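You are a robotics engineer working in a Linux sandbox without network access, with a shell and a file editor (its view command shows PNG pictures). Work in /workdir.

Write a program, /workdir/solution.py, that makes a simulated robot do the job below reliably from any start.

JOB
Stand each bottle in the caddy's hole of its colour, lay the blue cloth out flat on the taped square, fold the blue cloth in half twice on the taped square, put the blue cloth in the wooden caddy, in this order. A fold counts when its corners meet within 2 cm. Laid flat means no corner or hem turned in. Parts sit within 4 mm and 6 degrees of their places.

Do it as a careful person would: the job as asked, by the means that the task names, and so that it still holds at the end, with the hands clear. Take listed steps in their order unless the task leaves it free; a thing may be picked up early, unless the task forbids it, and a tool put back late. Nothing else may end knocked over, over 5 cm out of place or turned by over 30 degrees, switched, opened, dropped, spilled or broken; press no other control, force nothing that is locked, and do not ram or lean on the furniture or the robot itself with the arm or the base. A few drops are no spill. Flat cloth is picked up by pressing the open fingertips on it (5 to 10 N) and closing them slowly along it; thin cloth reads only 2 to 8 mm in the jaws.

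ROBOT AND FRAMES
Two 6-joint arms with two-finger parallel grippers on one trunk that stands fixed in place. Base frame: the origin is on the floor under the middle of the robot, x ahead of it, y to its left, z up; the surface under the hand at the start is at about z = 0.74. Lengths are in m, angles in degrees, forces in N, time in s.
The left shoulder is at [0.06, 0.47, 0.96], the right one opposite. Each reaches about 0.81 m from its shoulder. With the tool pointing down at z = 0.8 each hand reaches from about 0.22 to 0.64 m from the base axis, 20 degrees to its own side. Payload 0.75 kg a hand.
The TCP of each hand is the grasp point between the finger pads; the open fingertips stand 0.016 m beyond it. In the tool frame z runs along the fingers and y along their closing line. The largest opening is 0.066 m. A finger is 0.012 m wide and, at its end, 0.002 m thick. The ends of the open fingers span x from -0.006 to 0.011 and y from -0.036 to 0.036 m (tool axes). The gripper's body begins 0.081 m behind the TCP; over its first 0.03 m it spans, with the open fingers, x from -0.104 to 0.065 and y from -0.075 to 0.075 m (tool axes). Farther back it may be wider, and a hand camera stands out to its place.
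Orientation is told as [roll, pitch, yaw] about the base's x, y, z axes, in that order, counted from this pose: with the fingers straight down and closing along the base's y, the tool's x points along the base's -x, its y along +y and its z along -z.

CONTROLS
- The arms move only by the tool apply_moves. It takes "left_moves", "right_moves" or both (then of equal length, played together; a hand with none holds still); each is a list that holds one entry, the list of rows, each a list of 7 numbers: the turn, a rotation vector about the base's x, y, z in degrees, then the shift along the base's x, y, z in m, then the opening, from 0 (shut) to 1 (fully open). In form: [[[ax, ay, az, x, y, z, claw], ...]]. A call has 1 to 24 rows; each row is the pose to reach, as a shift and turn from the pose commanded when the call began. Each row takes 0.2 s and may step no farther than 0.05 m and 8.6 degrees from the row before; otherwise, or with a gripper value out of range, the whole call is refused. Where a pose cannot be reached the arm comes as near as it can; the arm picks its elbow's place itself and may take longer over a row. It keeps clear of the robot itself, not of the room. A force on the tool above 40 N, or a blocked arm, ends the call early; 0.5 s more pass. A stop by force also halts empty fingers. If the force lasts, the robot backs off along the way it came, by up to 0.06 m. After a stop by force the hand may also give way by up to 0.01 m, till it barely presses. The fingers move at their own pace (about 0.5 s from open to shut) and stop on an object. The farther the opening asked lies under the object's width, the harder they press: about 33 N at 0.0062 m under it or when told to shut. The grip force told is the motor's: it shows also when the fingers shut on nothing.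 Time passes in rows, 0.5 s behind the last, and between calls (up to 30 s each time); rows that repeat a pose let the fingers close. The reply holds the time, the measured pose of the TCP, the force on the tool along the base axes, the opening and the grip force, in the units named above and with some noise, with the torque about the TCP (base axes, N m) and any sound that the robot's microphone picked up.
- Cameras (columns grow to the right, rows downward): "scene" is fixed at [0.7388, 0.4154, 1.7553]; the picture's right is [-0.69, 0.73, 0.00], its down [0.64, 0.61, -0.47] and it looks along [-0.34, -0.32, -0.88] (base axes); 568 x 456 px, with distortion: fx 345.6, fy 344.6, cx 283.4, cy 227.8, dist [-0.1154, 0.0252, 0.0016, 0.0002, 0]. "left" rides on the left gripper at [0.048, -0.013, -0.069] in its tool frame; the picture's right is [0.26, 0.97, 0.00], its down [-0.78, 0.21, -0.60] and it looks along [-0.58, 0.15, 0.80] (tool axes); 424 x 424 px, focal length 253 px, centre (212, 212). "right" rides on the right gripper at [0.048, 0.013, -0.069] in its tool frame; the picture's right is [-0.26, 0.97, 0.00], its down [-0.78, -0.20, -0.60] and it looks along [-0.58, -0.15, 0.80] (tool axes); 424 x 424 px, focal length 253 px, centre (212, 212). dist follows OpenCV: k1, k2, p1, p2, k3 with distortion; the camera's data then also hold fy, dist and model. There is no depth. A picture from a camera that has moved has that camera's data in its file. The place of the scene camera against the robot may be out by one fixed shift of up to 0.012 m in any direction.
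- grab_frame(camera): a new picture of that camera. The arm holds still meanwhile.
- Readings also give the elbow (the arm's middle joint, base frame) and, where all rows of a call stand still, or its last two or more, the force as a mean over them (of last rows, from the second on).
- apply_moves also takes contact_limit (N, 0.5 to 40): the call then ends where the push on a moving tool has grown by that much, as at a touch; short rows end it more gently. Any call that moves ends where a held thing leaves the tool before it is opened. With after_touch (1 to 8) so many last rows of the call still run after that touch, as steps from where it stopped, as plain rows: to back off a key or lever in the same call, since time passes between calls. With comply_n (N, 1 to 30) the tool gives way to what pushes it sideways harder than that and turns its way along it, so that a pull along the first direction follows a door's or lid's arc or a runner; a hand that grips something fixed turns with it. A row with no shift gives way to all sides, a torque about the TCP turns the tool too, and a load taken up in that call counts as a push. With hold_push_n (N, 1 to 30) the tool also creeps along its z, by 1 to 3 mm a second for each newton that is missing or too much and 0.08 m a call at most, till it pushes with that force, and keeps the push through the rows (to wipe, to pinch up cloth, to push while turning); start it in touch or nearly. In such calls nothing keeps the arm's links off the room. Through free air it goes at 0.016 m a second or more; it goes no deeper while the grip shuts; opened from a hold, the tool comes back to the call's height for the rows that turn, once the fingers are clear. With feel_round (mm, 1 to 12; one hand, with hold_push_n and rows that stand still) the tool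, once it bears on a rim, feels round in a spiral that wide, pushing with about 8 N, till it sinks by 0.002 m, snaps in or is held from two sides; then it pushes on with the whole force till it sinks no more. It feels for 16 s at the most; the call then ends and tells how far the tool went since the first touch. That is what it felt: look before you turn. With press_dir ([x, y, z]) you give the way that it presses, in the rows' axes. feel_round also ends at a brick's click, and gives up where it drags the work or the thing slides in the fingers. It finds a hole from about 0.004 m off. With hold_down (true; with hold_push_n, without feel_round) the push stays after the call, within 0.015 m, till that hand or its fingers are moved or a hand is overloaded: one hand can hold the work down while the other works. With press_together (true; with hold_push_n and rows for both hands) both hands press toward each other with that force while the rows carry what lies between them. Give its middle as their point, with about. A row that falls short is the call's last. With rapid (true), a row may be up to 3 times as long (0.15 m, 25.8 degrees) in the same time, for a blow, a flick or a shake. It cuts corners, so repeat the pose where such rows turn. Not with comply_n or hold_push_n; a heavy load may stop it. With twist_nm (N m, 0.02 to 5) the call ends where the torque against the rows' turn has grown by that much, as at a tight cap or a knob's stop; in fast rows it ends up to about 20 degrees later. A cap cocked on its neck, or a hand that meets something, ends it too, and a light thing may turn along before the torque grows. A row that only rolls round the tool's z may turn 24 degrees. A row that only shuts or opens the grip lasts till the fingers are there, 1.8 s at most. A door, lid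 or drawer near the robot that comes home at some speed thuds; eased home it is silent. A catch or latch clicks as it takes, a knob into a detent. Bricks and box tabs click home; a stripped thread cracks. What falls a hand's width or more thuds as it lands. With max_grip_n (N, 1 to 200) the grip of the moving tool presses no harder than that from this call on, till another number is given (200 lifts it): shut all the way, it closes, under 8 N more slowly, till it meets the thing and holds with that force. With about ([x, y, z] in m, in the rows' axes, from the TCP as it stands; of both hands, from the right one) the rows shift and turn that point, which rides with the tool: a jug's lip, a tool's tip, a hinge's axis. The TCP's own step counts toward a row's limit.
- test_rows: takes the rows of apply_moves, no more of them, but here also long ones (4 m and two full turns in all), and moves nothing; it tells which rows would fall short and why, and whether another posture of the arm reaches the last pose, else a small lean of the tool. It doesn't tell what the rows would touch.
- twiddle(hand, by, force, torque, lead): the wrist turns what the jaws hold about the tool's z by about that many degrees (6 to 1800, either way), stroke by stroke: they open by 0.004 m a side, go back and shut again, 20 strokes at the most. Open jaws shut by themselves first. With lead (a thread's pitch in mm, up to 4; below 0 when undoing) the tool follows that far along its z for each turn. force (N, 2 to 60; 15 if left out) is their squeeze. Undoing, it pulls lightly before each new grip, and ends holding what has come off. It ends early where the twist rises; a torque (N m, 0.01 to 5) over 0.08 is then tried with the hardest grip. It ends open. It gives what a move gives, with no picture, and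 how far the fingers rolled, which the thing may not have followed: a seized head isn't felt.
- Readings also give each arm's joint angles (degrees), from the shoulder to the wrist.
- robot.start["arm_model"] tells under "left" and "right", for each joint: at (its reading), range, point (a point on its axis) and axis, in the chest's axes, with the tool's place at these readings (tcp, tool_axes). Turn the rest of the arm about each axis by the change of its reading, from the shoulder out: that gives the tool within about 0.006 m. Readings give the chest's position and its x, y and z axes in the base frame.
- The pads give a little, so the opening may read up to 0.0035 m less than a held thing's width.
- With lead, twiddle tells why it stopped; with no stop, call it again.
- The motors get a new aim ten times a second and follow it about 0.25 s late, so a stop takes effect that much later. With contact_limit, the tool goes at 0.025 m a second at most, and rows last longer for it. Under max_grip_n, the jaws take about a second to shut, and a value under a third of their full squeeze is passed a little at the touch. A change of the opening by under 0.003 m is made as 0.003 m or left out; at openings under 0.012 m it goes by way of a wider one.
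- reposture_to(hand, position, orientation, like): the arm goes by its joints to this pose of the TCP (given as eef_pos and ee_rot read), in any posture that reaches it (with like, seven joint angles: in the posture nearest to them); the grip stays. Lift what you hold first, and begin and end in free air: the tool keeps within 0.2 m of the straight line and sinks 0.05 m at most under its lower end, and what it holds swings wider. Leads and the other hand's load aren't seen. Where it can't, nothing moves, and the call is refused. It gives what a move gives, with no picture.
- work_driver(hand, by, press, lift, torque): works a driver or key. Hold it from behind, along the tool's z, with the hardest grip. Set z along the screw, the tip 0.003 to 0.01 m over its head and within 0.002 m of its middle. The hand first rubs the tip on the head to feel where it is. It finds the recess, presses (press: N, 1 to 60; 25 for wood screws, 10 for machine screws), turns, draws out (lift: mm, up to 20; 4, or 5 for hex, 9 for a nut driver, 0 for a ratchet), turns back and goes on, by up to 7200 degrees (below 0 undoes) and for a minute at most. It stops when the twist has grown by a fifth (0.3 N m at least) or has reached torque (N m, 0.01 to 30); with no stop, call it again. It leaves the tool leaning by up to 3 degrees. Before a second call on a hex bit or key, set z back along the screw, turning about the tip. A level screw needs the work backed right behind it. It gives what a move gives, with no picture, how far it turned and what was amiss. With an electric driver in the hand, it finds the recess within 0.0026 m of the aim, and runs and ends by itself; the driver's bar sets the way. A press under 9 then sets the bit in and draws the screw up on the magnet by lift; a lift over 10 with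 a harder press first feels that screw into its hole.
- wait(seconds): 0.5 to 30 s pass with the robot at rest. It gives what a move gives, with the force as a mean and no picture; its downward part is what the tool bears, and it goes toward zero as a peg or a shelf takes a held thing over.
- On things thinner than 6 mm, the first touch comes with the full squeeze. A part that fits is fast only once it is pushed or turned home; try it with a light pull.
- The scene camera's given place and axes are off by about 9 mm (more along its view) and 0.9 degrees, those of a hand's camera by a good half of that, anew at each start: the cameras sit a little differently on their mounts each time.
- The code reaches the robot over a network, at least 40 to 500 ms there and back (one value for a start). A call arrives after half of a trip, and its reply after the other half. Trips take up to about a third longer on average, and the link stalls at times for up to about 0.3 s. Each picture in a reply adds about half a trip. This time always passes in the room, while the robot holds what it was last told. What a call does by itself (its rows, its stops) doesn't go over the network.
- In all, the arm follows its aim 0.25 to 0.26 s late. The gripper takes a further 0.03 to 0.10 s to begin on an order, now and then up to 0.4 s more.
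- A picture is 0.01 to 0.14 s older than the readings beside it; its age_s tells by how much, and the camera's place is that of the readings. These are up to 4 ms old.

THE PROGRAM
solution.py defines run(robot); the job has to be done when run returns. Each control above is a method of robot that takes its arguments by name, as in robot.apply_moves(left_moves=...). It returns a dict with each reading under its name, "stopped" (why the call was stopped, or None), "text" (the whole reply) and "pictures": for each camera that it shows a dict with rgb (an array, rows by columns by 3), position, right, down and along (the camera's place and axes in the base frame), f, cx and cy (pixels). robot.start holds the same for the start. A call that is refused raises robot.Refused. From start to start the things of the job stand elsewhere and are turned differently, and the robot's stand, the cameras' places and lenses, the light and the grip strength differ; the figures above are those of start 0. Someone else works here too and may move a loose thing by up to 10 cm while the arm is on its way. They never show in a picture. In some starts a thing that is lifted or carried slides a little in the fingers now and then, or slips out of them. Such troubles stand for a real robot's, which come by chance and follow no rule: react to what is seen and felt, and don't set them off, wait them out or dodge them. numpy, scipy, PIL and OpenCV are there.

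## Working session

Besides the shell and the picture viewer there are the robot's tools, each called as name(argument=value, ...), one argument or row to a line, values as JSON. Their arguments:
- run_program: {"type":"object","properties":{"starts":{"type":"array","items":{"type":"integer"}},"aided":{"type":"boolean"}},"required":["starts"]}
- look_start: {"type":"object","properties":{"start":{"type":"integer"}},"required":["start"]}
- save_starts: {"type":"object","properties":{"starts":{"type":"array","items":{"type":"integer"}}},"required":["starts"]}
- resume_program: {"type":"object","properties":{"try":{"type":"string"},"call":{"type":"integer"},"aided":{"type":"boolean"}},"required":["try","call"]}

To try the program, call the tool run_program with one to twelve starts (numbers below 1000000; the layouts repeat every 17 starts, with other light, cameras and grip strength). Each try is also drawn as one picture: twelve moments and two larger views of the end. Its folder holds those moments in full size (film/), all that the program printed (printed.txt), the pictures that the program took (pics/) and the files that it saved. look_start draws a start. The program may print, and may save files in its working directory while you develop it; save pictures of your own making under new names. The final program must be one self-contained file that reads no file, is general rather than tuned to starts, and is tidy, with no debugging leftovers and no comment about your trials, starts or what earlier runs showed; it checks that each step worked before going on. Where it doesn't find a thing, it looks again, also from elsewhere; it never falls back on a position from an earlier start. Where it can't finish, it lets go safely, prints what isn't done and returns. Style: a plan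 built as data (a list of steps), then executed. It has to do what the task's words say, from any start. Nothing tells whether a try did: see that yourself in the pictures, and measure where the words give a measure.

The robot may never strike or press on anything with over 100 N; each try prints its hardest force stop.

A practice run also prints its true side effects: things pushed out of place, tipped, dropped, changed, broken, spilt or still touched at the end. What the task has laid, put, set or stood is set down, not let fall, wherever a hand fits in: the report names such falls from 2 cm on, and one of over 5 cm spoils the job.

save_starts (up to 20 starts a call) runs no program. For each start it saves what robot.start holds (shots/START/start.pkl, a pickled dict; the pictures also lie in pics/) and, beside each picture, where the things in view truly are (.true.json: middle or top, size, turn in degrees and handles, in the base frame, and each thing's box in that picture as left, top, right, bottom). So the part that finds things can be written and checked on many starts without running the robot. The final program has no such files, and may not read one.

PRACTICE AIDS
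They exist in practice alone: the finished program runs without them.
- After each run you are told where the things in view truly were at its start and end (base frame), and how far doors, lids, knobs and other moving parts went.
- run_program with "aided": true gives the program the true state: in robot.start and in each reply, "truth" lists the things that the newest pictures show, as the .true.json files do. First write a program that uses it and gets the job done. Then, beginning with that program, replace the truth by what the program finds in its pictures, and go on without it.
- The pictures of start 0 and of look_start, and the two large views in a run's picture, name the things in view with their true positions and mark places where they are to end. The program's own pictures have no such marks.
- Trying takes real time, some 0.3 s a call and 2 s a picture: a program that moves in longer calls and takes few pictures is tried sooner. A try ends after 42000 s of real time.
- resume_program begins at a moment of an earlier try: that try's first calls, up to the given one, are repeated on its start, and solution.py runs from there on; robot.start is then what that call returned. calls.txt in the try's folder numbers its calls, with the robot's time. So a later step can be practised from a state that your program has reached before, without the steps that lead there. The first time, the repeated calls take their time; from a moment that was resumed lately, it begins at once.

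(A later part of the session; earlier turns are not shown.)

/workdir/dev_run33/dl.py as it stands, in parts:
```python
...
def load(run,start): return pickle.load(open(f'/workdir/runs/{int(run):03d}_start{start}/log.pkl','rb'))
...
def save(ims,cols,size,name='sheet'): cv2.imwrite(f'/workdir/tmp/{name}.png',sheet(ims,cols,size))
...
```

View /workdir/tmp/sheet.png

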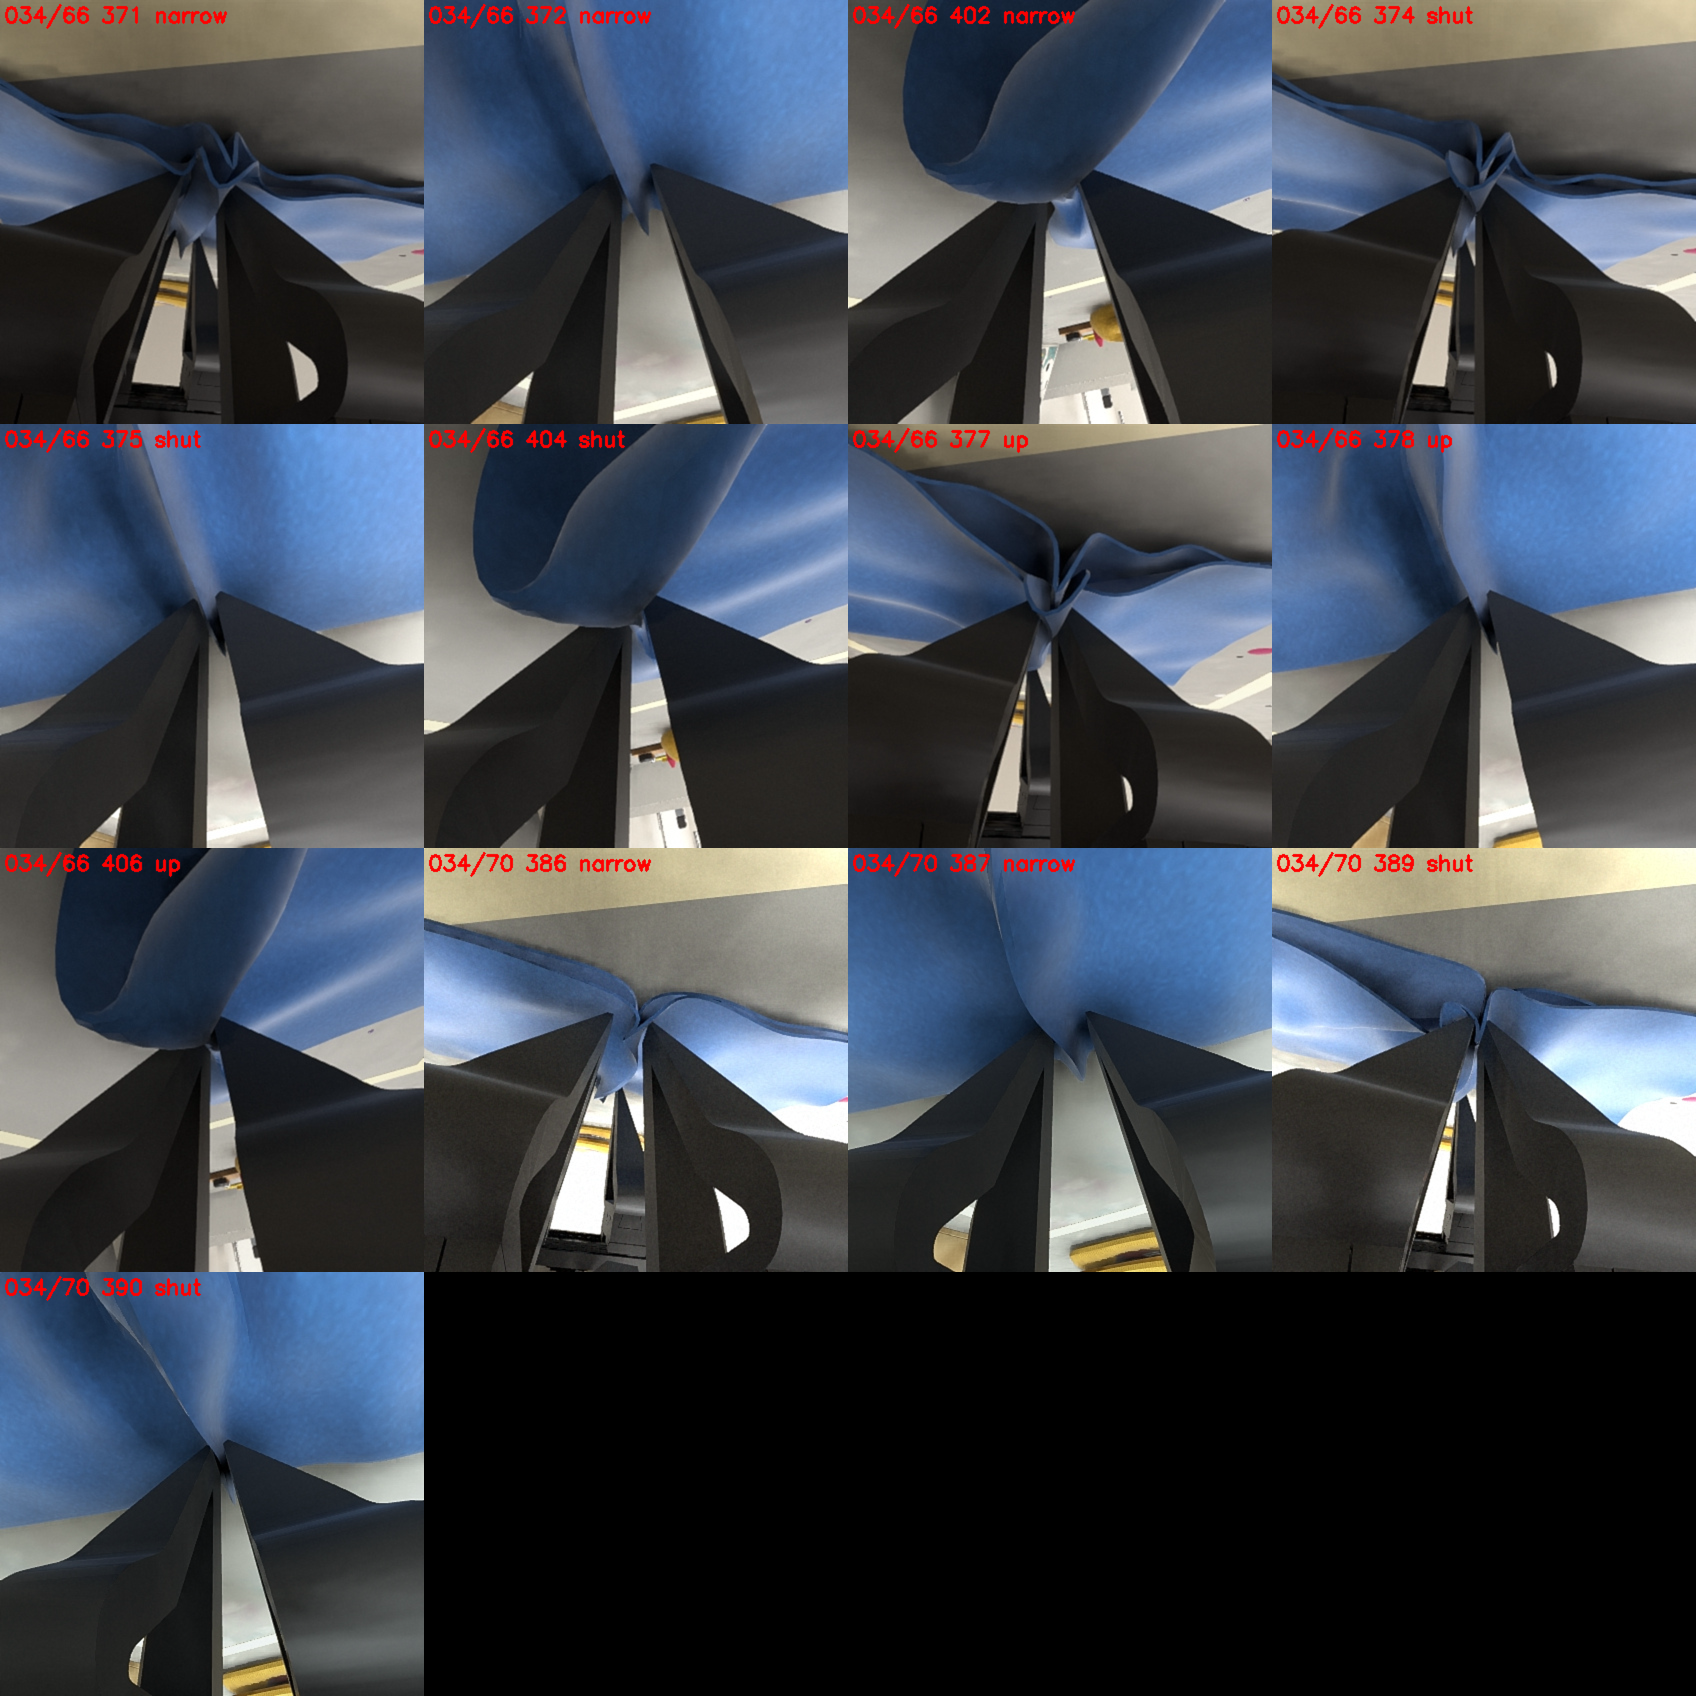

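```bash
cd /workdir/dev; python3 t59.py 034 2>&1 | cut -c1-220 | head -20; python3 t72.py 034 | cut -c1-200; cat t59.py; sed -n 1,80p m1_core.py
```

```text
034:64 [335 ['11.0', '3.6'] ['9.7', '9.7'] mishap
034:66 [360 ['4.2', '4.2'] ['9.8', '12.8'] half [16, 5] x [ 13 -11 -11   9] y [  8 -10  -4   5] z [1 1 4 8] => 30/30 [[152,128],-1,[17,8,10,14]]
034:67 [330 ['4.6', '4.2'] ['19.0', '18.0'] half [7, 3] x [14 -6 -6 -2] y [ 7 -3 -3 -1] z [1 1 3 4] => 23/23 [[135,142],1,[8,8,10,9]]
034:68 [364 ['2.6', '2.6'] ['19.8', '17.0'] mishap
034:70 [372 ['2.9', '3.1'] ['16.0', '17.7'] mishap
034:71 [249 ['3.4', '9.7'] ['19.8', '15.7'] half [2, 47] x [ 15 -35 -23  42] y [ 44 -55 -71  83] z [11  2  5  1] => 167/167 [[164,206],-27,[20,59,47,28]]
034:74 [384 ['10.2', '3.9'] ['13.3', '8.1'] mishap
034:66 386  ['5.0']
     hover  x [ 13 -11 -11   9] y [  8 -10  -4   5] z [1 1 4 8] 30/30
     up     x [ 11 -10 -11  11] y [ 10 -10  -5   6] z [1 1 4 8] 29/29
     hangr  x [  7 -11 -12  15] y [ 11 -12  -6   8] z [1 1 4 6] 32/32
     end    x [  4 -12 -13  21] y [10 -9 -9  8] z [ 6  9 12 13] 37/37
034:67 357  ['8.7']
     hover  x [15 -6 -6 -2] y [ 7 -3 -3 -1] z [1 1 3 4] 23/23
     up     x [14 -5 -6 -2] y [ 8 -3 -3 -1] z [1 1 3 4] 22/22
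     hangr  x [15 -7 -7 -2] y [ 4 -2 -2 -1] z [1 1 3 4] 22/22
     end    x [ 3 -3 -3  3] y [ 1  0 -1  1] z [6 7 8 9] 6/6
"""fold 2: corners before and after, as (toward spine, along ridge toward hems, z) against their mean; order: layers from bottom"""
import sys,re,glob,ast,numpy as np
from scipy.spatial.distance import cdist
def C(l): return np.array(ast.literal_eval(re.search(r'\[\[.*?\]\]',l).group(0)),float)
for run in sys.argv[1:]:
  for f in sorted(glob.glob(f'/workdir/runs/{run}_start*/out.txt')):
    L=open(f).read().split('\n')
    for i,l in enumerate(L):
        if 'FOLD 2' not in l: continue
        k=next((j for j in range(i,len(L)) if 'SURVEY' in L[j]),None)
        if k is None: continue
        ops=[x.split(' op')[1].split()[0] for x in L[i:k] if ' shut ' in x][:2]; F=[x.split(' F ')[1].split()[0] for x in L[i:k] if ' shut ' in x][:2]
        name=f.split('/')[-2].replace('_start',':')
        if any('MISHAP' in x for x in L[i:k]): print(name,l.split()[0],ops,F,'mishap'); continue
        f1=max((j for j in range(i) if 'FOLD 1' in L[j]),default=None)
        if f1 is None or L[f1].strip().endswith('P'): continue
        A=C([x for x in L[:f1] if 'SURVEY' in x][-1]); H=C([x for x in L[:i] if 'SURVEY' in x][-1]); B=C(L[k])
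        near=np.argsort(A[:,0])[:2]; far=np.argsort(A[:,0])[2:]
        near=near[np.argsort(-A[near,1])]; far=far[np.argsort(-A[far,1])]
        # near hem ends up on top; the left end of the halved cloth goes underneath
        order=[near[0],far[0],far[1],near[1]]
        h=[np.linalg.norm(H[near[j]]-H[far[j]]).round() for j in (0,1)]
        D=B[order]-[*B[:,:2].mean(0),0]
        print(name,l.split()[0],ops,F,'half',[int(x) for x in h],'x',D[:,0].round().astype(int),'y',D[:,1].round().astype(int),'z',D[:,2].astype(int),'=> %d/%d'%(cdist(B[:,:2],B[:,:2]).max(),cdist(B,B).max()),L[k].split('area')[1].replace(' ','')[4:])
from contextlib import suppress
from functools import cached_property
from itertools import permutations, product
from typing import Callable, NamedTuple

import cv2
import numpy as np
from scipy.ndimage import gaussian_filter1d, minimum_filter1d, uniform_filter1d
from scipy.optimize import brentq, least_squares, linear_sum_assignment
from scipy.spatial.distance import cdist
from scipy.spatial.transform import Rotation

cv2.setNumThreads(1)

HANDS = ("left", "right")
SIDE = {"left": 1, "right": -1}
OTHER = {"left": "right", "right": "left"}
# The table's height, its edge toward the robot (x) and the wall on its right (y).
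TABLE, TABLE_EDGE, WALL = 0.74, -0.21, -0.685
UP = np.array([0.0, 0.0, 1.0])

# The gripper. Poses in this program are those of the point midway between the fingertips.
JAW = 0.066
TIP = np.array([0.004, 0.0, 0.016])
TIP_CORNERS = np.array([[x, y, 0.0158] for y in (-0.033, 0.033) for x in (0.009, -0.0014)])
POINTING_DOWN = np.diag([-1.0, 1.0, -1.0])

# The joints: dead band by friction and sag (degrees), stiffness (N m a degree).
JOINTS = [0, 1, 3, 4, 5, 6]
FRICTION = np.array([0.15, 0.85, 0.45, 0.13, 0.25, 0.2])
SAG = np.array([0.0, -1.1, 0.0, 0.0, -0.3, 0.0])
STIFFNESS = np.array([4.0, 4.0, 6.0, 3.0, 4.0, 2.0])
FRICTION_FORCE = 3.0
# A turn that takes up the slack of the joints that a plain lift does not move.
SLACK = np.array([0.35, 0.0, 0.0, 0.3, 0.0, 0.8])
# How far the wrist may go from the shoulder, and how far the elbow stays bent (degrees).
SPAN, LEAST_BEND = 0.586, 30.0

# The taped square: half the distance between the tapes' middles along x and y, and the tape's width.
SQUARE_HALF = np.array([0.16, 0.18])
TAPE = 0.02


class Trouble(Exception):
    """An attempt at a step has gone wrong."""


class Stopped(Trouble):
    """The robot has ended a move early."""


# ---------------------------------------------------------------- geometry

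def unit(v):
    v = np.asarray(v, float)
    return v / (np.linalg.norm(v, axis=-1, keepdims=True) + 1e-12)


def dist(a, b):
    return float(np.linalg.norm(np.asarray(a, float) - b))


def at(xy, height=0.0):
    """The point that high above a place on the table."""
    xy = np.asarray(xy, float)[..., :2]
    return np.concatenate([xy, np.full(xy.shape[:-1] + (1,), TABLE + height)], -1)


def heading(v):
    return float(np.degrees(np.arctan2(v[1], v[0])))


def along(degrees):
    return np.array([np.cos(np.radians(degrees)), np.sin(np.radians(degrees))])


def wrap(degrees, period=360.0):
    return (degrees + period / 2) % period - period / 2
```

```bash
cd /workdir/dev; cat > t76.py <<'EOF'
from dl import *
# t76.py run:start:tags ... cols size cam -> zoomed pictures round the fingertips
ims=[]; cam=sys.argv[-1]
for a in sys.argv[1:-3]:
    r,s,ns=a.split(':'); L=load(r,s)
    for e in L:
        if (str(e['n']) in ns.split(',') or e['tag'] in ns.split(',')) and e['cam']==cam:
            im=cv2.imdecode(e['jpg'],1)[90:290,110:310]
            im=cv2.resize(im,None,fx=4,fy=4,interpolation=cv2.INTER_CUBIC)[::-1,::-1].copy()
            cv2.putText(im,f"{r}/{s} {e['n']} {e['tag']} {e['hands'][cam][2]*1000:.1f}",(10,40),0,1.2,(255,0,0),2)
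            ims.append(im)
save(ims,int(sys.argv[-3]),int(sys.argv[-2]))
EOF
python3 t76.py 034:64:narrow,shut 034:74:narrow,shut 034:68:narrow,shut 034:67:narrow,shut 034:71:narrow,shut 034:70:narrow,shut 4 420 left
```

```text
(no output)
```

View /workdir/tmp/sheet.png

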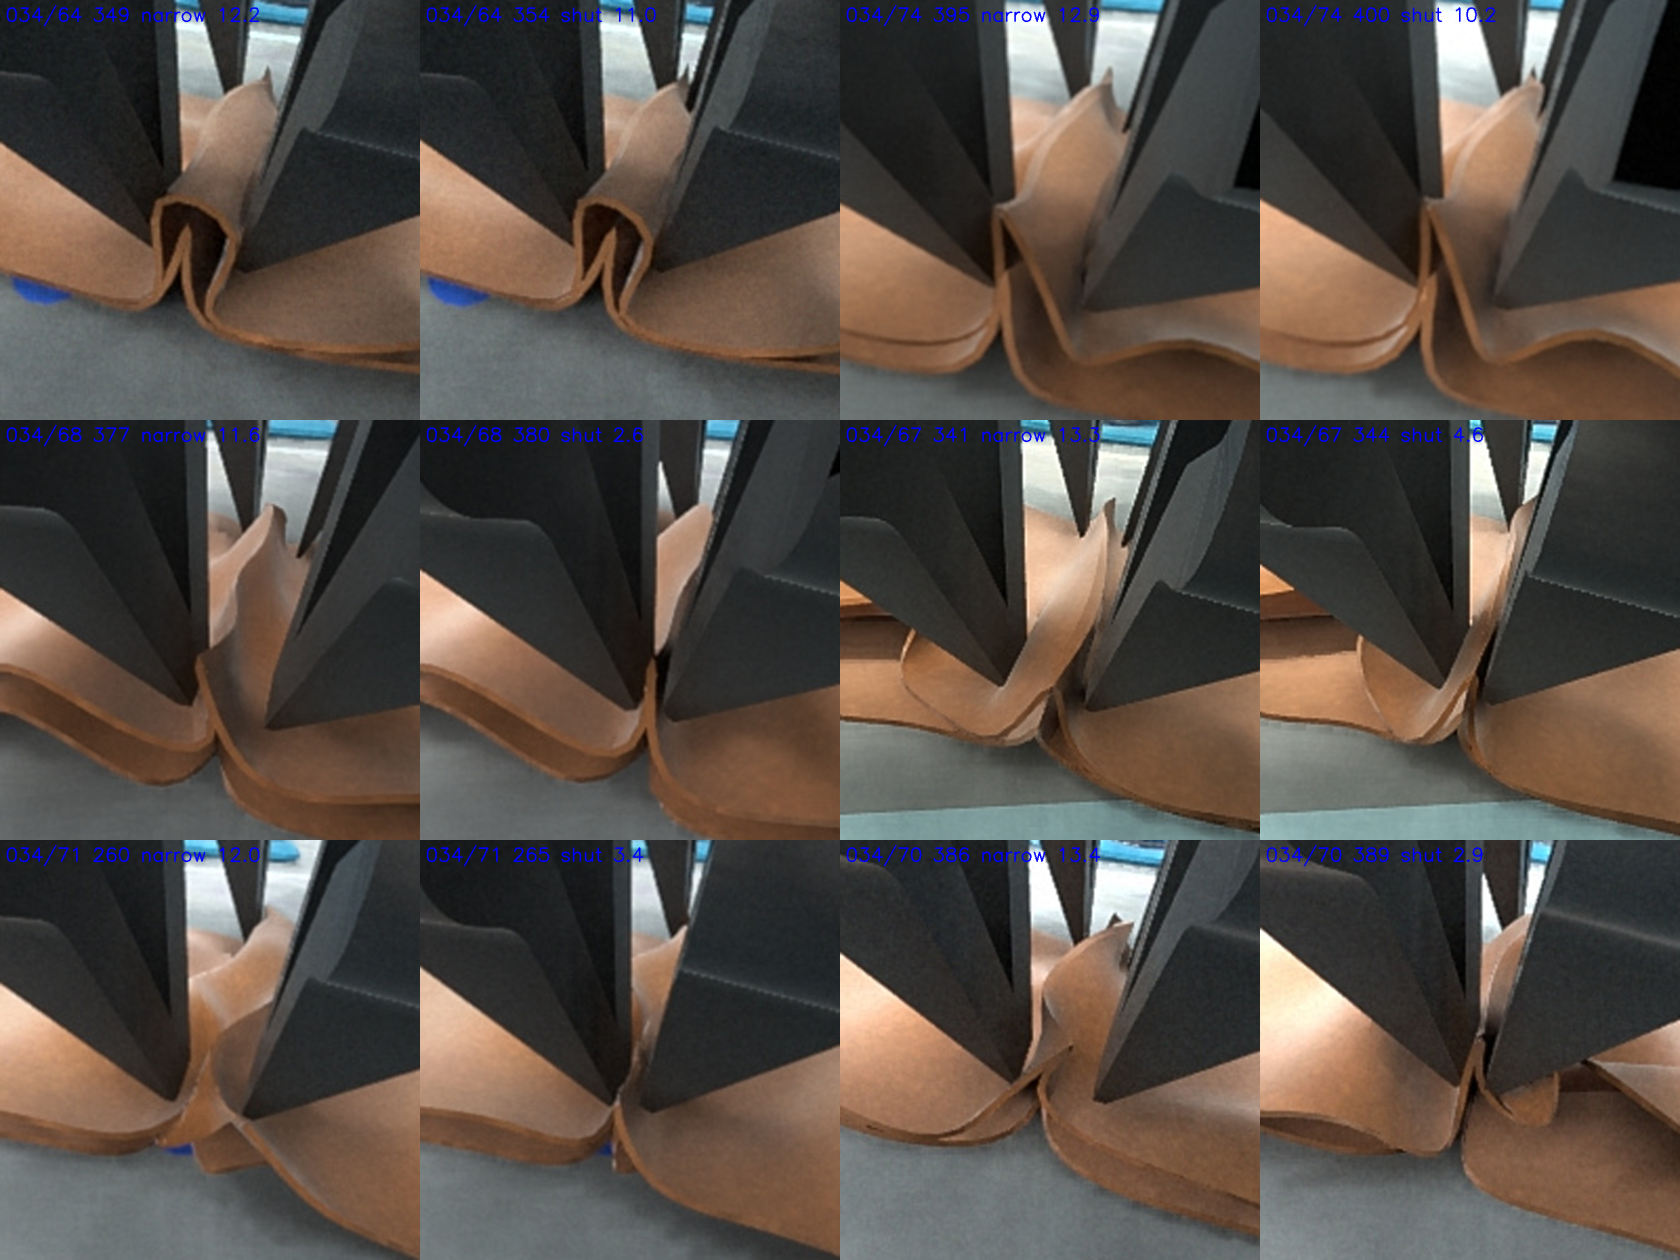

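```bash
cd /workdir/dev; cat t71.py; python3 t71.py 033 2>&1 | cut -c1-200 | head -130
```

```text
"""timeline of pinches near each own corner and the corner's defect in flat surveys"""
import sys,re,glob,ast,numpy as np
def C(l): return np.array(ast.literal_eval(re.search(r'\[\[.*?\]\]',l).group(0)),float)
for f in sorted(glob.glob(f'/workdir/runs/{sys.argv[1]}_start*/out.txt')):
    T=[[] for _ in range(4)]; kind=''
    for l in open(f):
        if 'SPREAD' in l: kind='h' if 'SPREAD 16' in l else 'H'
        for k,c in (('OPEN UP','t'),('FETCH','f'),('FOLD 1','F'),('FOLD 2','F'),('STOW','F')):
            if k in l: kind=c
        if 'FOLD 1' in l:
            for t in T: t.append('|')
        if ' hold ' in l and 'corners at [' in l and kind in 'hHtf':
            d=ast.literal_eval(l.split('corners at ')[1]); 
            for i in range(4):
                s=f'{kind}{d[i]}'
                if d[i]<55 and not (kind=='t' and T[i] and T[i][-1][0]=='t' and abs(int(T[i][-1][1:])-d[i])<4): T[i].append(s)
        if 'SURVEY' in l and float(l.split('open ')[1].split()[0])>0.96:
            c=C(l); s,sk,g=ast.literal_eval(l.split('area')[1].split(None,1)[1]); m=c.mean(0)
            box=np.argsort((np.degrees(np.arctan2(c[:,1]-m[1],c[:,0]-m[0]))+180)%360)
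            face='+' if np.cross(c[1]-c[0],c[2]-c[1])[2]>0 else '-'
            for j,i in enumerate(box): T[i].append(f'({face}{g[j]},{int(c[i,2])})')
    print(f.split('/')[-2])
    for t in T: print('   ',' '.join(t))
033_start52
    f25 (+6,1) H24 (-4,6) | t35 h6 (-8,15) (+6,1) (-8,9) (-5,8) H43 (+4,6) (-4,4) | t17
    t5 (+11,1) (-10,10) | (-15,11) H24 (+18,9) (-15,11) (-15,8) H31 (+10,1) (-8,6) |
    f54 (+15,1) (-9,1) | t2 h42 (-3,7) H37 (+7,1) h7 (-7,2) (-6,2) (+4,8) h21 (-6,2) |
    (+10,11) H32 (-10,1) | h36 (-31,5) (+28,13) h14 (-19,1) (-19,1) (+20,12) h20 (-18,1) |
033_start53
    f43 t15 (-5,1) | t27 t15 (-13,13) | t28 t2 t54 t14
    t39 t3 (-13,1) | t27 t53 (-9,1) |
    t30 t20 (-3,5) | t3 t19 (-6,1) |
    t21 (-9,1) | t4 (-11,1) | t1 t21 t25
033_start54
    f27 t18 (+7,1) h21 (-4,3) | t18 (+2,1) (+3,1) (+3,1) (-5,2) h13 (+4,11) H44 (+6,4) (-5,8) h16 t17 h17 h5 (+6,1)
    (+7,1) h7 (-16,14) | h27 (+13,1) (+15,1) h13 (+18,1) (-17,15) t16 h3 (+20,1) H26 (+21,1) (-24,14) h4 h17 h43 (+24,2)
    t19 h16 (+5,1) (-5,1) | t17 t21 h21 (+5,1) (+5,2) h27 (+6,6) h20 (-5,4) h26 (+5,7) (+5,7) h19 (-5,4) t14 h21 (+4,6)
    h12 (+18,12) (-9,1) | h25 (+22,13) (+18,13) (+18,13) h8 (-25,1) h35 t49 t36 (+22,15) (+17,15) h19 (-21,1) h25 (+16,12)
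033_start55
    f29 (+4,1) | t35 h13 (-3,2) (+5,1) h21 (-4,3) (+5,1) H33 (-4,6) | t17
    t13 (+6,1) | t19 (-18,17) H35 (+18,1) (-20,18) h29 (+20,2) (-17,16) | t51 t47 h54
    f18 h12 (+7,8) | (-4,6) H38 (+5,2) (-5,7) h15 (+5,4) (-5,7) | t33 t22 h25
    t21 h21 (+5,2) | t13 h19 (-11,1) (+8,2) h10 (-11,1) (+8,7) H34 (-7,1) | t2 h8
033_start56
    f21 t18 (+6,1) (+9,1) (+7,1) (+8,1) h23 (-7,1) | t39 (+6,1) | h20 (+9,1) h22 (+5,1) H26 (+9,1) |
    t18 (+25,24) (+22,24) (+21,23) (+21,23) h36 (-8,1) | (+13,19) | t35 t42 t50 h40 (+19,25) h16 (+13,19) H38 (+9,17) |
    H35 (+5,12) h16 (+3,3) H38 (+6,4) H37 (+4,6) (-5,1) | h17 (+7,2) | t47 (+10,10) h32 (+5,6) (+5,6) |
    t19 H26 (+15,9) h15 (+13,4) H30 (+8,3) H26 (+9,1) (-9,10) | t22 h23 (+12,1) | t43 t22 t18 (+10,1) h5 (+16,1) (+15,1) |
033_start57
    f17 t28 h21 (+4,11) | t33 h7 (+10,17) (-6,1) | (-8,1) h14 (+11,2) |
    (+11,4) | h11 (+17,8) (-8,2) | h17 (-9,9) H19 h21 (+12,14) |
    t15 (+5,1) | (+7,1) H33 (-7,2) | t38 h21 (-5,1) H29 (+6,1) |
    h4 (+8,1) | t22 (+14,1) H24 (-16,12) | t25 (-19,18) (+8,1) |
033_start58
    f16 t18 h22 (-8,10) H35 (+9,2) (-9,12) |
    h33 h17 (-4,5) (+3,1) H36 (-9,11) |
    t17 h3 (-9,12) (+10,1) H27 (-6,9) |
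    h25 (-16,11) H23 (+22,20) (-14,1) |
033_start59
    f32 t18 (+6,2) | t23 (+4,1) | t33 t23 (-8,2) |
    t21 h15 (+7,1) | t24 t20 t2 (+12,1) | t34 t17 (-9,11) |
    t2 h15 (+4,1) | (+4,1) | t32 (-6,8) | t48
    t3 (+11,12) | t25 (+13,14) | t12 t7 t3 (-8,1) | t22
033_start60
    f29 t9 H32 (-4,4) | h15 (+6,6) | H37 (+6,1) | t5
    h52 (-6,1) | t2 h4 (+14,10) | t19 H26 (+14,18) | t26
    f48 t49 t43 (-7,1) | t36 (+7,1) | t3 h24 h44 h42 (+5,6) | t16
    H40 (-7,1) | t18 (+4,1) | t43 (+7,1) | t20
033_start61
    f14 t15 t26 H42 (-6,1) | t54 t4 t20 h25 (-4,4) (+6,1) (-6,4)
    t43 t39 t51 H26 (-10,13) | t28 H11 H14 (-20,12) H19 (+35,20) (-16,12)
    f47 t17 t2 (-8,1) | t26 t20 t25 H40 H44 (-6,1) H39 (+4,8) H37 (-12,1)
    t21 t16 (-13,1) | t17 t24 t20 h33 (-22,1) (+23,17) H16 (-17,1)
033_start62
    f29 t21 t15 t19 t31 h15 (+7,1) (-4,3) h4 t47 t3 (+4,2) | h7 (+3,1) H27 (+5,2) h20 (-8,4) |
    f24 h12 (+19,1) (-19,11) h19 t32 t2 (+6,1) | (+9,1) H34 (+9,1) h18 (-11,15) |
    f45 t21 t17 t23 (+3,1) h13 (-4,5) t25 t40 h18 (+8,5) | t10 (+6,1) h22 (+4,3) (-6,3) |
    t40 t33 h35 (+9,10) h22 (-16,1) t51 h33 (+15,15) | h6 (+18,10) h2 (+17,10) (-11,1) |
033_start63
    f31 t21 h17 (+6,5) H35 (+10,1) | t50 t20 t24 t19 t26 t13 t9
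    h41 (+13,1) H13 (+10,1) | h26 t3 h43
    t18 (+4,1) H41 (+4,1) | h16 t18 h35
    h24 (+24,1) H21 (+13,1) | t28 h36 h43 h43 h43 t18 h40
```

```bash
cd /workdir/dev; python3 t71.py 034 2>&1 | cut -c1-160 | head -70; python3 t71.py 026 2>&1 | cut -c1-100 | head -70
```

```text
034_start64
    (+4,1) |
    t36 (+7,14) |
    t36 (+11,1) |
    t38 (+13,22) |
034_start65
    
    t34 t29
    t29
    
034_start66
    (+4,6) |
    (+8,17) |
    t34 (+10,13) |
    (+5,1) |
034_start67
    (+5,1) |
    t32 (+10,8) |
    t31 (+5,5) |
    (+7,9) |
034_start68
    (+5,1) (+5,4) (-5,1) |
    (+23,13) (+17,17) (-14,1) |
    t28 (+4,1) (+5,2) (-4,5) |
    (+9,1) (+7,1) (-13,18) |
034_start69
    t33 t26
    t26
    
    t51 t32
034_start70
    (+5,4) (+4,3) |
    (+16,20) (+7,12) |
    (+5,1) (+5,1) |
    (+10,1) (+13,1) |
034_start71
    (+9,3) |
    t36 (+6,1) |
    t33 (+3,1) |
    (+6,13) |
034_start72
    
    t36 t17
    t37 t26
    t34
034_start73
    t34
    t33
    t26
    
034_start74
    (-8,1) (+6,1) |
    t32 t45 (-4,1) (+13,1) |
    t39 (-8,1) (+5,5) |
    (-20,22) (+9,1) |
034_start75
    
    t35
    t35
    t34
026_start24
    f12 t32 t41 t5 (+7,6) (+7,5) H22 (-4,1) |
    f54 (+7,1) (+8,1) H9 (-14,11) |
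    t2 H28 (+3,3) H30 H18 (+4,2) (-2,6) |
    H12 (+17,1) H16 H14 (+20,3) (-11,13) |
026_start25
    f21 H11 (-6,1) H17 (-4,2) |
    t46 t38 H32 (-8,8) t8 H13 (-12,13) |
    H21 (-8,1) t18 (-8,4) |
    t24 H14 (-3,1) t8 (-5,1) |
026_start26
    f27 t10 H8 (-3,2) (-5,3) | t23 (-9,9)
    H12 (-2,2) (-2,2) | t16 t22 (-5,2)
    f26 t49 (-8,2) (-7,2) | t11 t22 H17 (-5,1)
    H14 (-5,11) (-9,12) | H12 (-12,13)
026_start27
    f22 t37 t54 (-6,1) (-5,1) |
    t26 t31 (-5,1) (-6,1) |
    f42 t53 t19 H14 (-2,6) H26 (-7,1) |
    t42 t20 H36 (-14,1) H11 (-10,1) |
026_start28
    f23 t14 (-5,5) (-4,3) (-4,3)
    f47 t40 t49 (-5,2) (-14,9) (-16,12) t43
    t12 (-8,1) (-4,1) (-3,1)
    t9 (-5,6) (-5,6) (-5,6) t3
026_start29
    f37 t28 t34 H13 (-3,1) (-11,1)
    H28 t1 (-12,10) (-13,12)
    H3 (-8,4) (-6,4)
    t50 t25 H22 (-15,1) (-15,1)
026_start30
    f21 H17 (+3,1) (+5,1) (+3,1) H21 t14
    H11 (+5,6) (+20,19) (+29,22) H12
    H28 H18 (+10,1) (+9,1) (+10,1) t18
    t45 t15 H6 H4 (+19,1) (+9,1) (+9,1)
026_start31
    f3 t51 H5 (-10,1) | t36
    t13 t25 (-7,1) | t33
    f26 t16 (-5,2) |
    t12 H12 (-10,9) | t19 t31
026_start32
    f20 H20 (+3,3) (-5,1) |
    H8 (+15,17) (-8,1) |
    f51 t5 H34 (+3,1) H15 (-7,1) |
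    t52 (+7,3) H13 (-11,1) |
026_start33
    f40 (-4,6) (-3,4) H16 (+5,2) H22 (+5,3) |
    (-5,1) (-7,5) H5 (+10,13) H22 (+9,7) | t24
    t5 (-6,6) (-3,6) (+5,1) (+4,1) |
    t34 (-39,1) (-35,1) (+18,19) (+14,14) | t9
026_start34
    f48 t13 H15 H15 (+4,6) | (+7,4) |
    H20 H18 (+9,1) | H16 (+9,5) |
    t1 H17 (+7,11) | H15 (+3,7) |
    H29 H13 (+8,8) | t24 (+4,4) |
026_start35
    
    
    
    
```

```bash
cd /workdir/dev; cat t57.py | head -30; python3 t57.py 033 034 2>&1 | cut -c1-220 | head -50; python3 - <<'EOF'
import pickle
L=pickle.load(open('/workdir/runs/034_start67/log.pkl','rb'))
print(L[-1]['truth']['blue cloth'])
EOF
ls /workdir/runs | tr '\n' ' ' | sed 's/_start/:/g' | cut -c1-2500
```

```text
"""fold-1 errors in the fold's frame: top minus bottom corner: (toward ridge, along ridge, up) for left and right end"""
import sys,re,glob,ast,numpy as np
def C(l): return np.array(ast.literal_eval(re.search(r'\[\[.*?\]\]',l).group(0)),float)
for run in sys.argv[1:]:
  for f in sorted(glob.glob(f'/workdir/runs/{run}_start*/out.txt')):
    L=open(f).read().split('\n')
    for i,l in enumerate(L):
        if 'FOLD 1' in l:
            pre=[x for x in L[:i] if 'SURVEY' in x][-1]; post=next((x for x in L[i:] if 'SURVEY' in x),None)
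            if post is None: continue
            A,B=C(pre),C(post); P=l.strip().endswith('P')
            near=np.argsort(A[:,0])[:2]; far=np.argsort(A[:,0])[2:]
            near=near[np.argsort(-A[near,1])]; far=far[np.argsort(-A[far,1])]
            top,bot=(far,near) if P else (near,far)
            r=B[bot[0],:2]-B[bot[1],:2]; r/=np.linalg.norm(r); w=np.array([r[1],-r[0]])*(-1 if P else 1)
            d=B[top]-B[bot]
            ops=[x.split('op')[1].split()[0] for x in L[i:i+25] if ' shut ' in x][:2]
            print(f.split('/')[-2],'P' if P else 'Q',ops,[[int(round(x)) for x in (e[:2]@w,e[:2]@r,e[2])] for e in d],'flat z top',A[top,2].astype(int),'bot',A[bot,2].astype(int), pre.split('area')[1].replace(' ','')[4:])
033_start52 Q ['2.6', '2.7'] [[1, 4, 1], [-2, 14, 11]] flat z top [ 1 10] bot [1 6] [[274,255],-3,[10,4,10,9]]
033_start52 Q ['2.6', '2.6'] [[0, -7, 8], [-15, -17, 8]] flat z top [6 4] bot [2 1] [[257,274],-5,[4,18,6,8]]
033_start53 Q ['2.5', '2.5'] [[-2, 3, 2], [0, 2, 2]] flat z top [1 1] bot [1 5] [[278,255],-4,[9,3,13,5]]
033_start53 Q ['2.5', '2.2'] [[-4, 6, 3], [4, 1, 2]] flat z top [1 1] bot [ 1 13] [[276,255],2,[9,13,11,6]]
033_start54 Q ['2.4', '2.4'] [[0, -9, 3], [-1, -5, 7]] flat z top [1 1] bot [ 3 14] [[260,276],0,[5,16,4,9]]
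033_start55 Q ['2.6', '2.6'] [[-2, 2, 2], [0, -2, 2]] flat z top [1 1] bot [2 8] [[257,275],0,[6,7,5,4]]
033_start55 Q ['2.6', '2.5'] [[1, 5, 6], [5, 13, 16]] flat z top [ 7 16] bot [1 6] [[275,255],-4,[17,4,7,5]]
033_start56 Q ['2.6', '2.6'] [[2, -2, 10], [-1, 0, 1]] flat z top [10  1] bot [1 1] [[258,277],1,[5,8,7,9]]
033_start56 Q ['2.6', '2.6'] [[1, 4, 4], [4, 4, 18]] flat z top [ 1 19] bot [1 2] [[258,275],-6,[13,7,12,6]]
033_start56 Q ['2.6', '2.5'] [[2, -2, 7], [4, 12, 1]] flat z top [6 1] bot [17  1] [[257,275],1,[15,9,9,5]]
033_start57 Q ['2.0', '2.3'] [[-1, 1, 6], [0, 1, 2]] flat z top [4 1] bot [11  1] [[279,255],-3,[5,8,4,11]]
033_start57 Q ['2.7', '2.7'] [[-2, -7, 2], [-4, 1, 0]] flat z top [2 1] bot [ 2 12] [[256,274],0,[6,16,7,8]]
033_start57 Q ['2.7', '2.3'] [[1, 3, 8], [8, 2, 2]] flat z top [1 1] bot [14  2] [[255,275],9,[8,11,12,6]]
033_start58 Q ['2.3', '2.6'] [[16, 6, 12], [0, 12, 2]] flat z top [12  1] bot [11  9] [[277,255],-9,[14,6,9,9]]
033_start59 Q ['2.4', '2.4'] [[5, -17, 12], [27, -9, -2]] flat z top [12  2] bot [1 1] [[274,255],3,[6,7,4,11]]
033_start59 Q ['2.4', '2.6'] [[-4, 5, 4], [9, 10, 15]] flat z top [ 1 14] bot [1 1] [[257,272],4,[13,4,12,4]]
033_start59 Q ['2.2', '2.2'] [[-3, 2, 4], [1, 6, 13]] flat z top [ 8 11] bot [1 2] [[276,256],1,[9,8,8,6]]
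033_start60 Q ['2.4', '2.7'] [[1, 2, 1], [-3, 3, 2]] flat z top [1 1] bot [1 4] [[275,256],1,[6,4,7,7]]
033_start60 Q ['2.4', '2.7'] [[2, 4, 5], [-2, 1, 1]] flat z top [1 1] bot [10  6] [[256,273],0,[4,6,14,7]]
033_start60 Q ['2.7', '2.4'] [[1, 5, 9], [-2, 5, 0]] flat z top [6 1] bot [18  1] [[257,275],-7,[7,6,14,5]]
033_start61 Q ['2.5', '2.5'] [[4, -20, 2], [2, 0, 2]] flat z top [1 1] bot [ 1 13] [[257,274],0,[8,10,6,13]]
033_start62 Q ['2.6', '2.6'] [[0, 1, 9], [3, 0, 2]] flat z top [2 1] bot [15  5] [[256,274],0,[6,8,15,4]]
033_start62 Q ['2.6', '2.6'] [[6, -8, 2], [2, 0, 7]] flat z top [1 3] bot [ 4 15] [[257,276],2,[6,11,8,11]]
033_start63 Q ['2.3', '2.7'] [[1, -20, 2], [17, -17, -8]] flat z top [1 1] bot [1 1] [[276,256],7,[4,13,10,10]]
034_start64 Q ['2.4', '2.6'] [[0, 2, 2], [1, 1, 10]] flat z top [ 1 14] bot [22  1] [[256,274],7,[7,11,13,4]]
034_start66 Q ['2.6', '2.6'] [[4, -4, 18], [0, 0, 3]] flat z top [13  1] bot [17  6] [[256,276],-3,[5,4,8,10]]
034_start67 Q ['2.7', '2.7'] [[2, -2, 12], [1, -2, 0]] flat z top [9 1] bot [5 8] [[280,255],7,[5,10,5,7]]
034_start68 Q ['2.6', '2.6'] [[1, -14, 3], [4, -5, 2]] flat z top [1 1] bot [ 5 18] [[255,276],0,[5,13,4,14]]
034_start70 Q ['2.4', '2.4'] [[2, 2, 1], [0, 5, 2]] flat z top [1 1] bot [12  3] [[257,273],3,[13,4,7,5]]
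034_start71 Q ['2.5', '2.5'] [[-2, -3, 0], [0, -1, 2]] flat z top [1 1] bot [ 3 13] [[276,255],5,[3,6,9,6]]
034_start74 Q ['2.7', '2.4'] [[19, 12, 4], [2, 14, 2]] flat z top [5 1] bot [1 1] [[253,276],-3,[9,6,13,5]]
{'name': 'blue cloth', 'centre': [0.488, -0.34, 0.749], 'corners': [[0.551, -0.407, 0.749], [0.554, -0.279, 0.747], [0.417, -0.278, 0.746], [0.414, -0.403, 0.754]], 'top_z': 0.758, 'own_corners': [[0.555, -0.285, 0.749], [0.553, -0.279, 0.748], [0.554, -0.279, 0.747], [0.555, -0.285, 0.746]], 'lies_open': 0.28}
002:0 003:0 003:2 003:3 004:0 004:1 004:11 004:16 004:2 004:3 004:4 004:5 004:6 004:7 004:8 004:9 005:0 005:1 005:10 005:11 005:12 005:2 005:3 005:4 005:5 005:6 005:7 005:8 006:0 006:1 006:2 006:3 006:4 006:5 006:6 006:7 007:0 007:1 007:10 007:11 007:2 007:3 007:4 007:5 007:6 007:7 007:8 007:9 008:12 008:13 008:14 008:15 008:16 008:17 008:18 008:19 008:20 008:21 008:22 008:23 009:12 010:12 011:12 012:12 013:12 014:12 015:12 016:12 017:12 018:12 019:12 020:12 021:12 022:12 023:12 024:12 025:12 026:24 026:25 026:26 026:27 026:28 026:29 026:30 026:31 026:32 026:33 026:34 026:35 027:32 028:36 028:37 028:38 028:39 028:40 028:41 028:42 028:43 028:44 028:45 028:46 028:47 029:36 029:38 029:40 029:42 029:44 029:46 030:0 031:0 032:0 032:1 032:10 032:11 032:2 032:3 032:4 032:5 032:6 032:7 032:8 032:9 033:52 033:53 033:54 033:55 033:56 033:57 033:58 033:59 033:60 033:61 033:62 033:63 034:64 034:65 034:66 034:67 034:68 034:69 034:70 034:71 034:72 034:73 034:74 034:75 
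```

```bash
cd /workdir/dev; grep -l -i -E "iron|press_corner|smooth|curl" r*.py e*.py old/* 2>/dev/null; grep -i -n -E "iron|curl" r*.py | head; grep -l -i -E "iron|curl|PRESS" ../runs/0[012]*/out.txt | head -20
```

```text
e10.py
e13.py
e14.py
e15.py
e9.py
old/m5_cloth_v2.py
../runs/005_start0/out.txt
../runs/005_start1/out.txt
../runs/005_start10/out.txt
../runs/005_start11/out.txt
../runs/005_start12/out.txt
../runs/005_start2/out.txt
../runs/005_start3/out.txt
../runs/005_start4/out.txt
../runs/005_start5/out.txt
../runs/005_start6/out.txt
../runs/005_start7/out.txt
../runs/005_start8/out.txt
../runs/006_start0/out.txt
../runs/006_start1/out.txt
../runs/006_start2/out.txt
../runs/006_start3/out.txt
../runs/006_start4/out.txt
../runs/006_start5/out.txt
../runs/006_start6/out.txt
../runs/006_start7/out.txt
```

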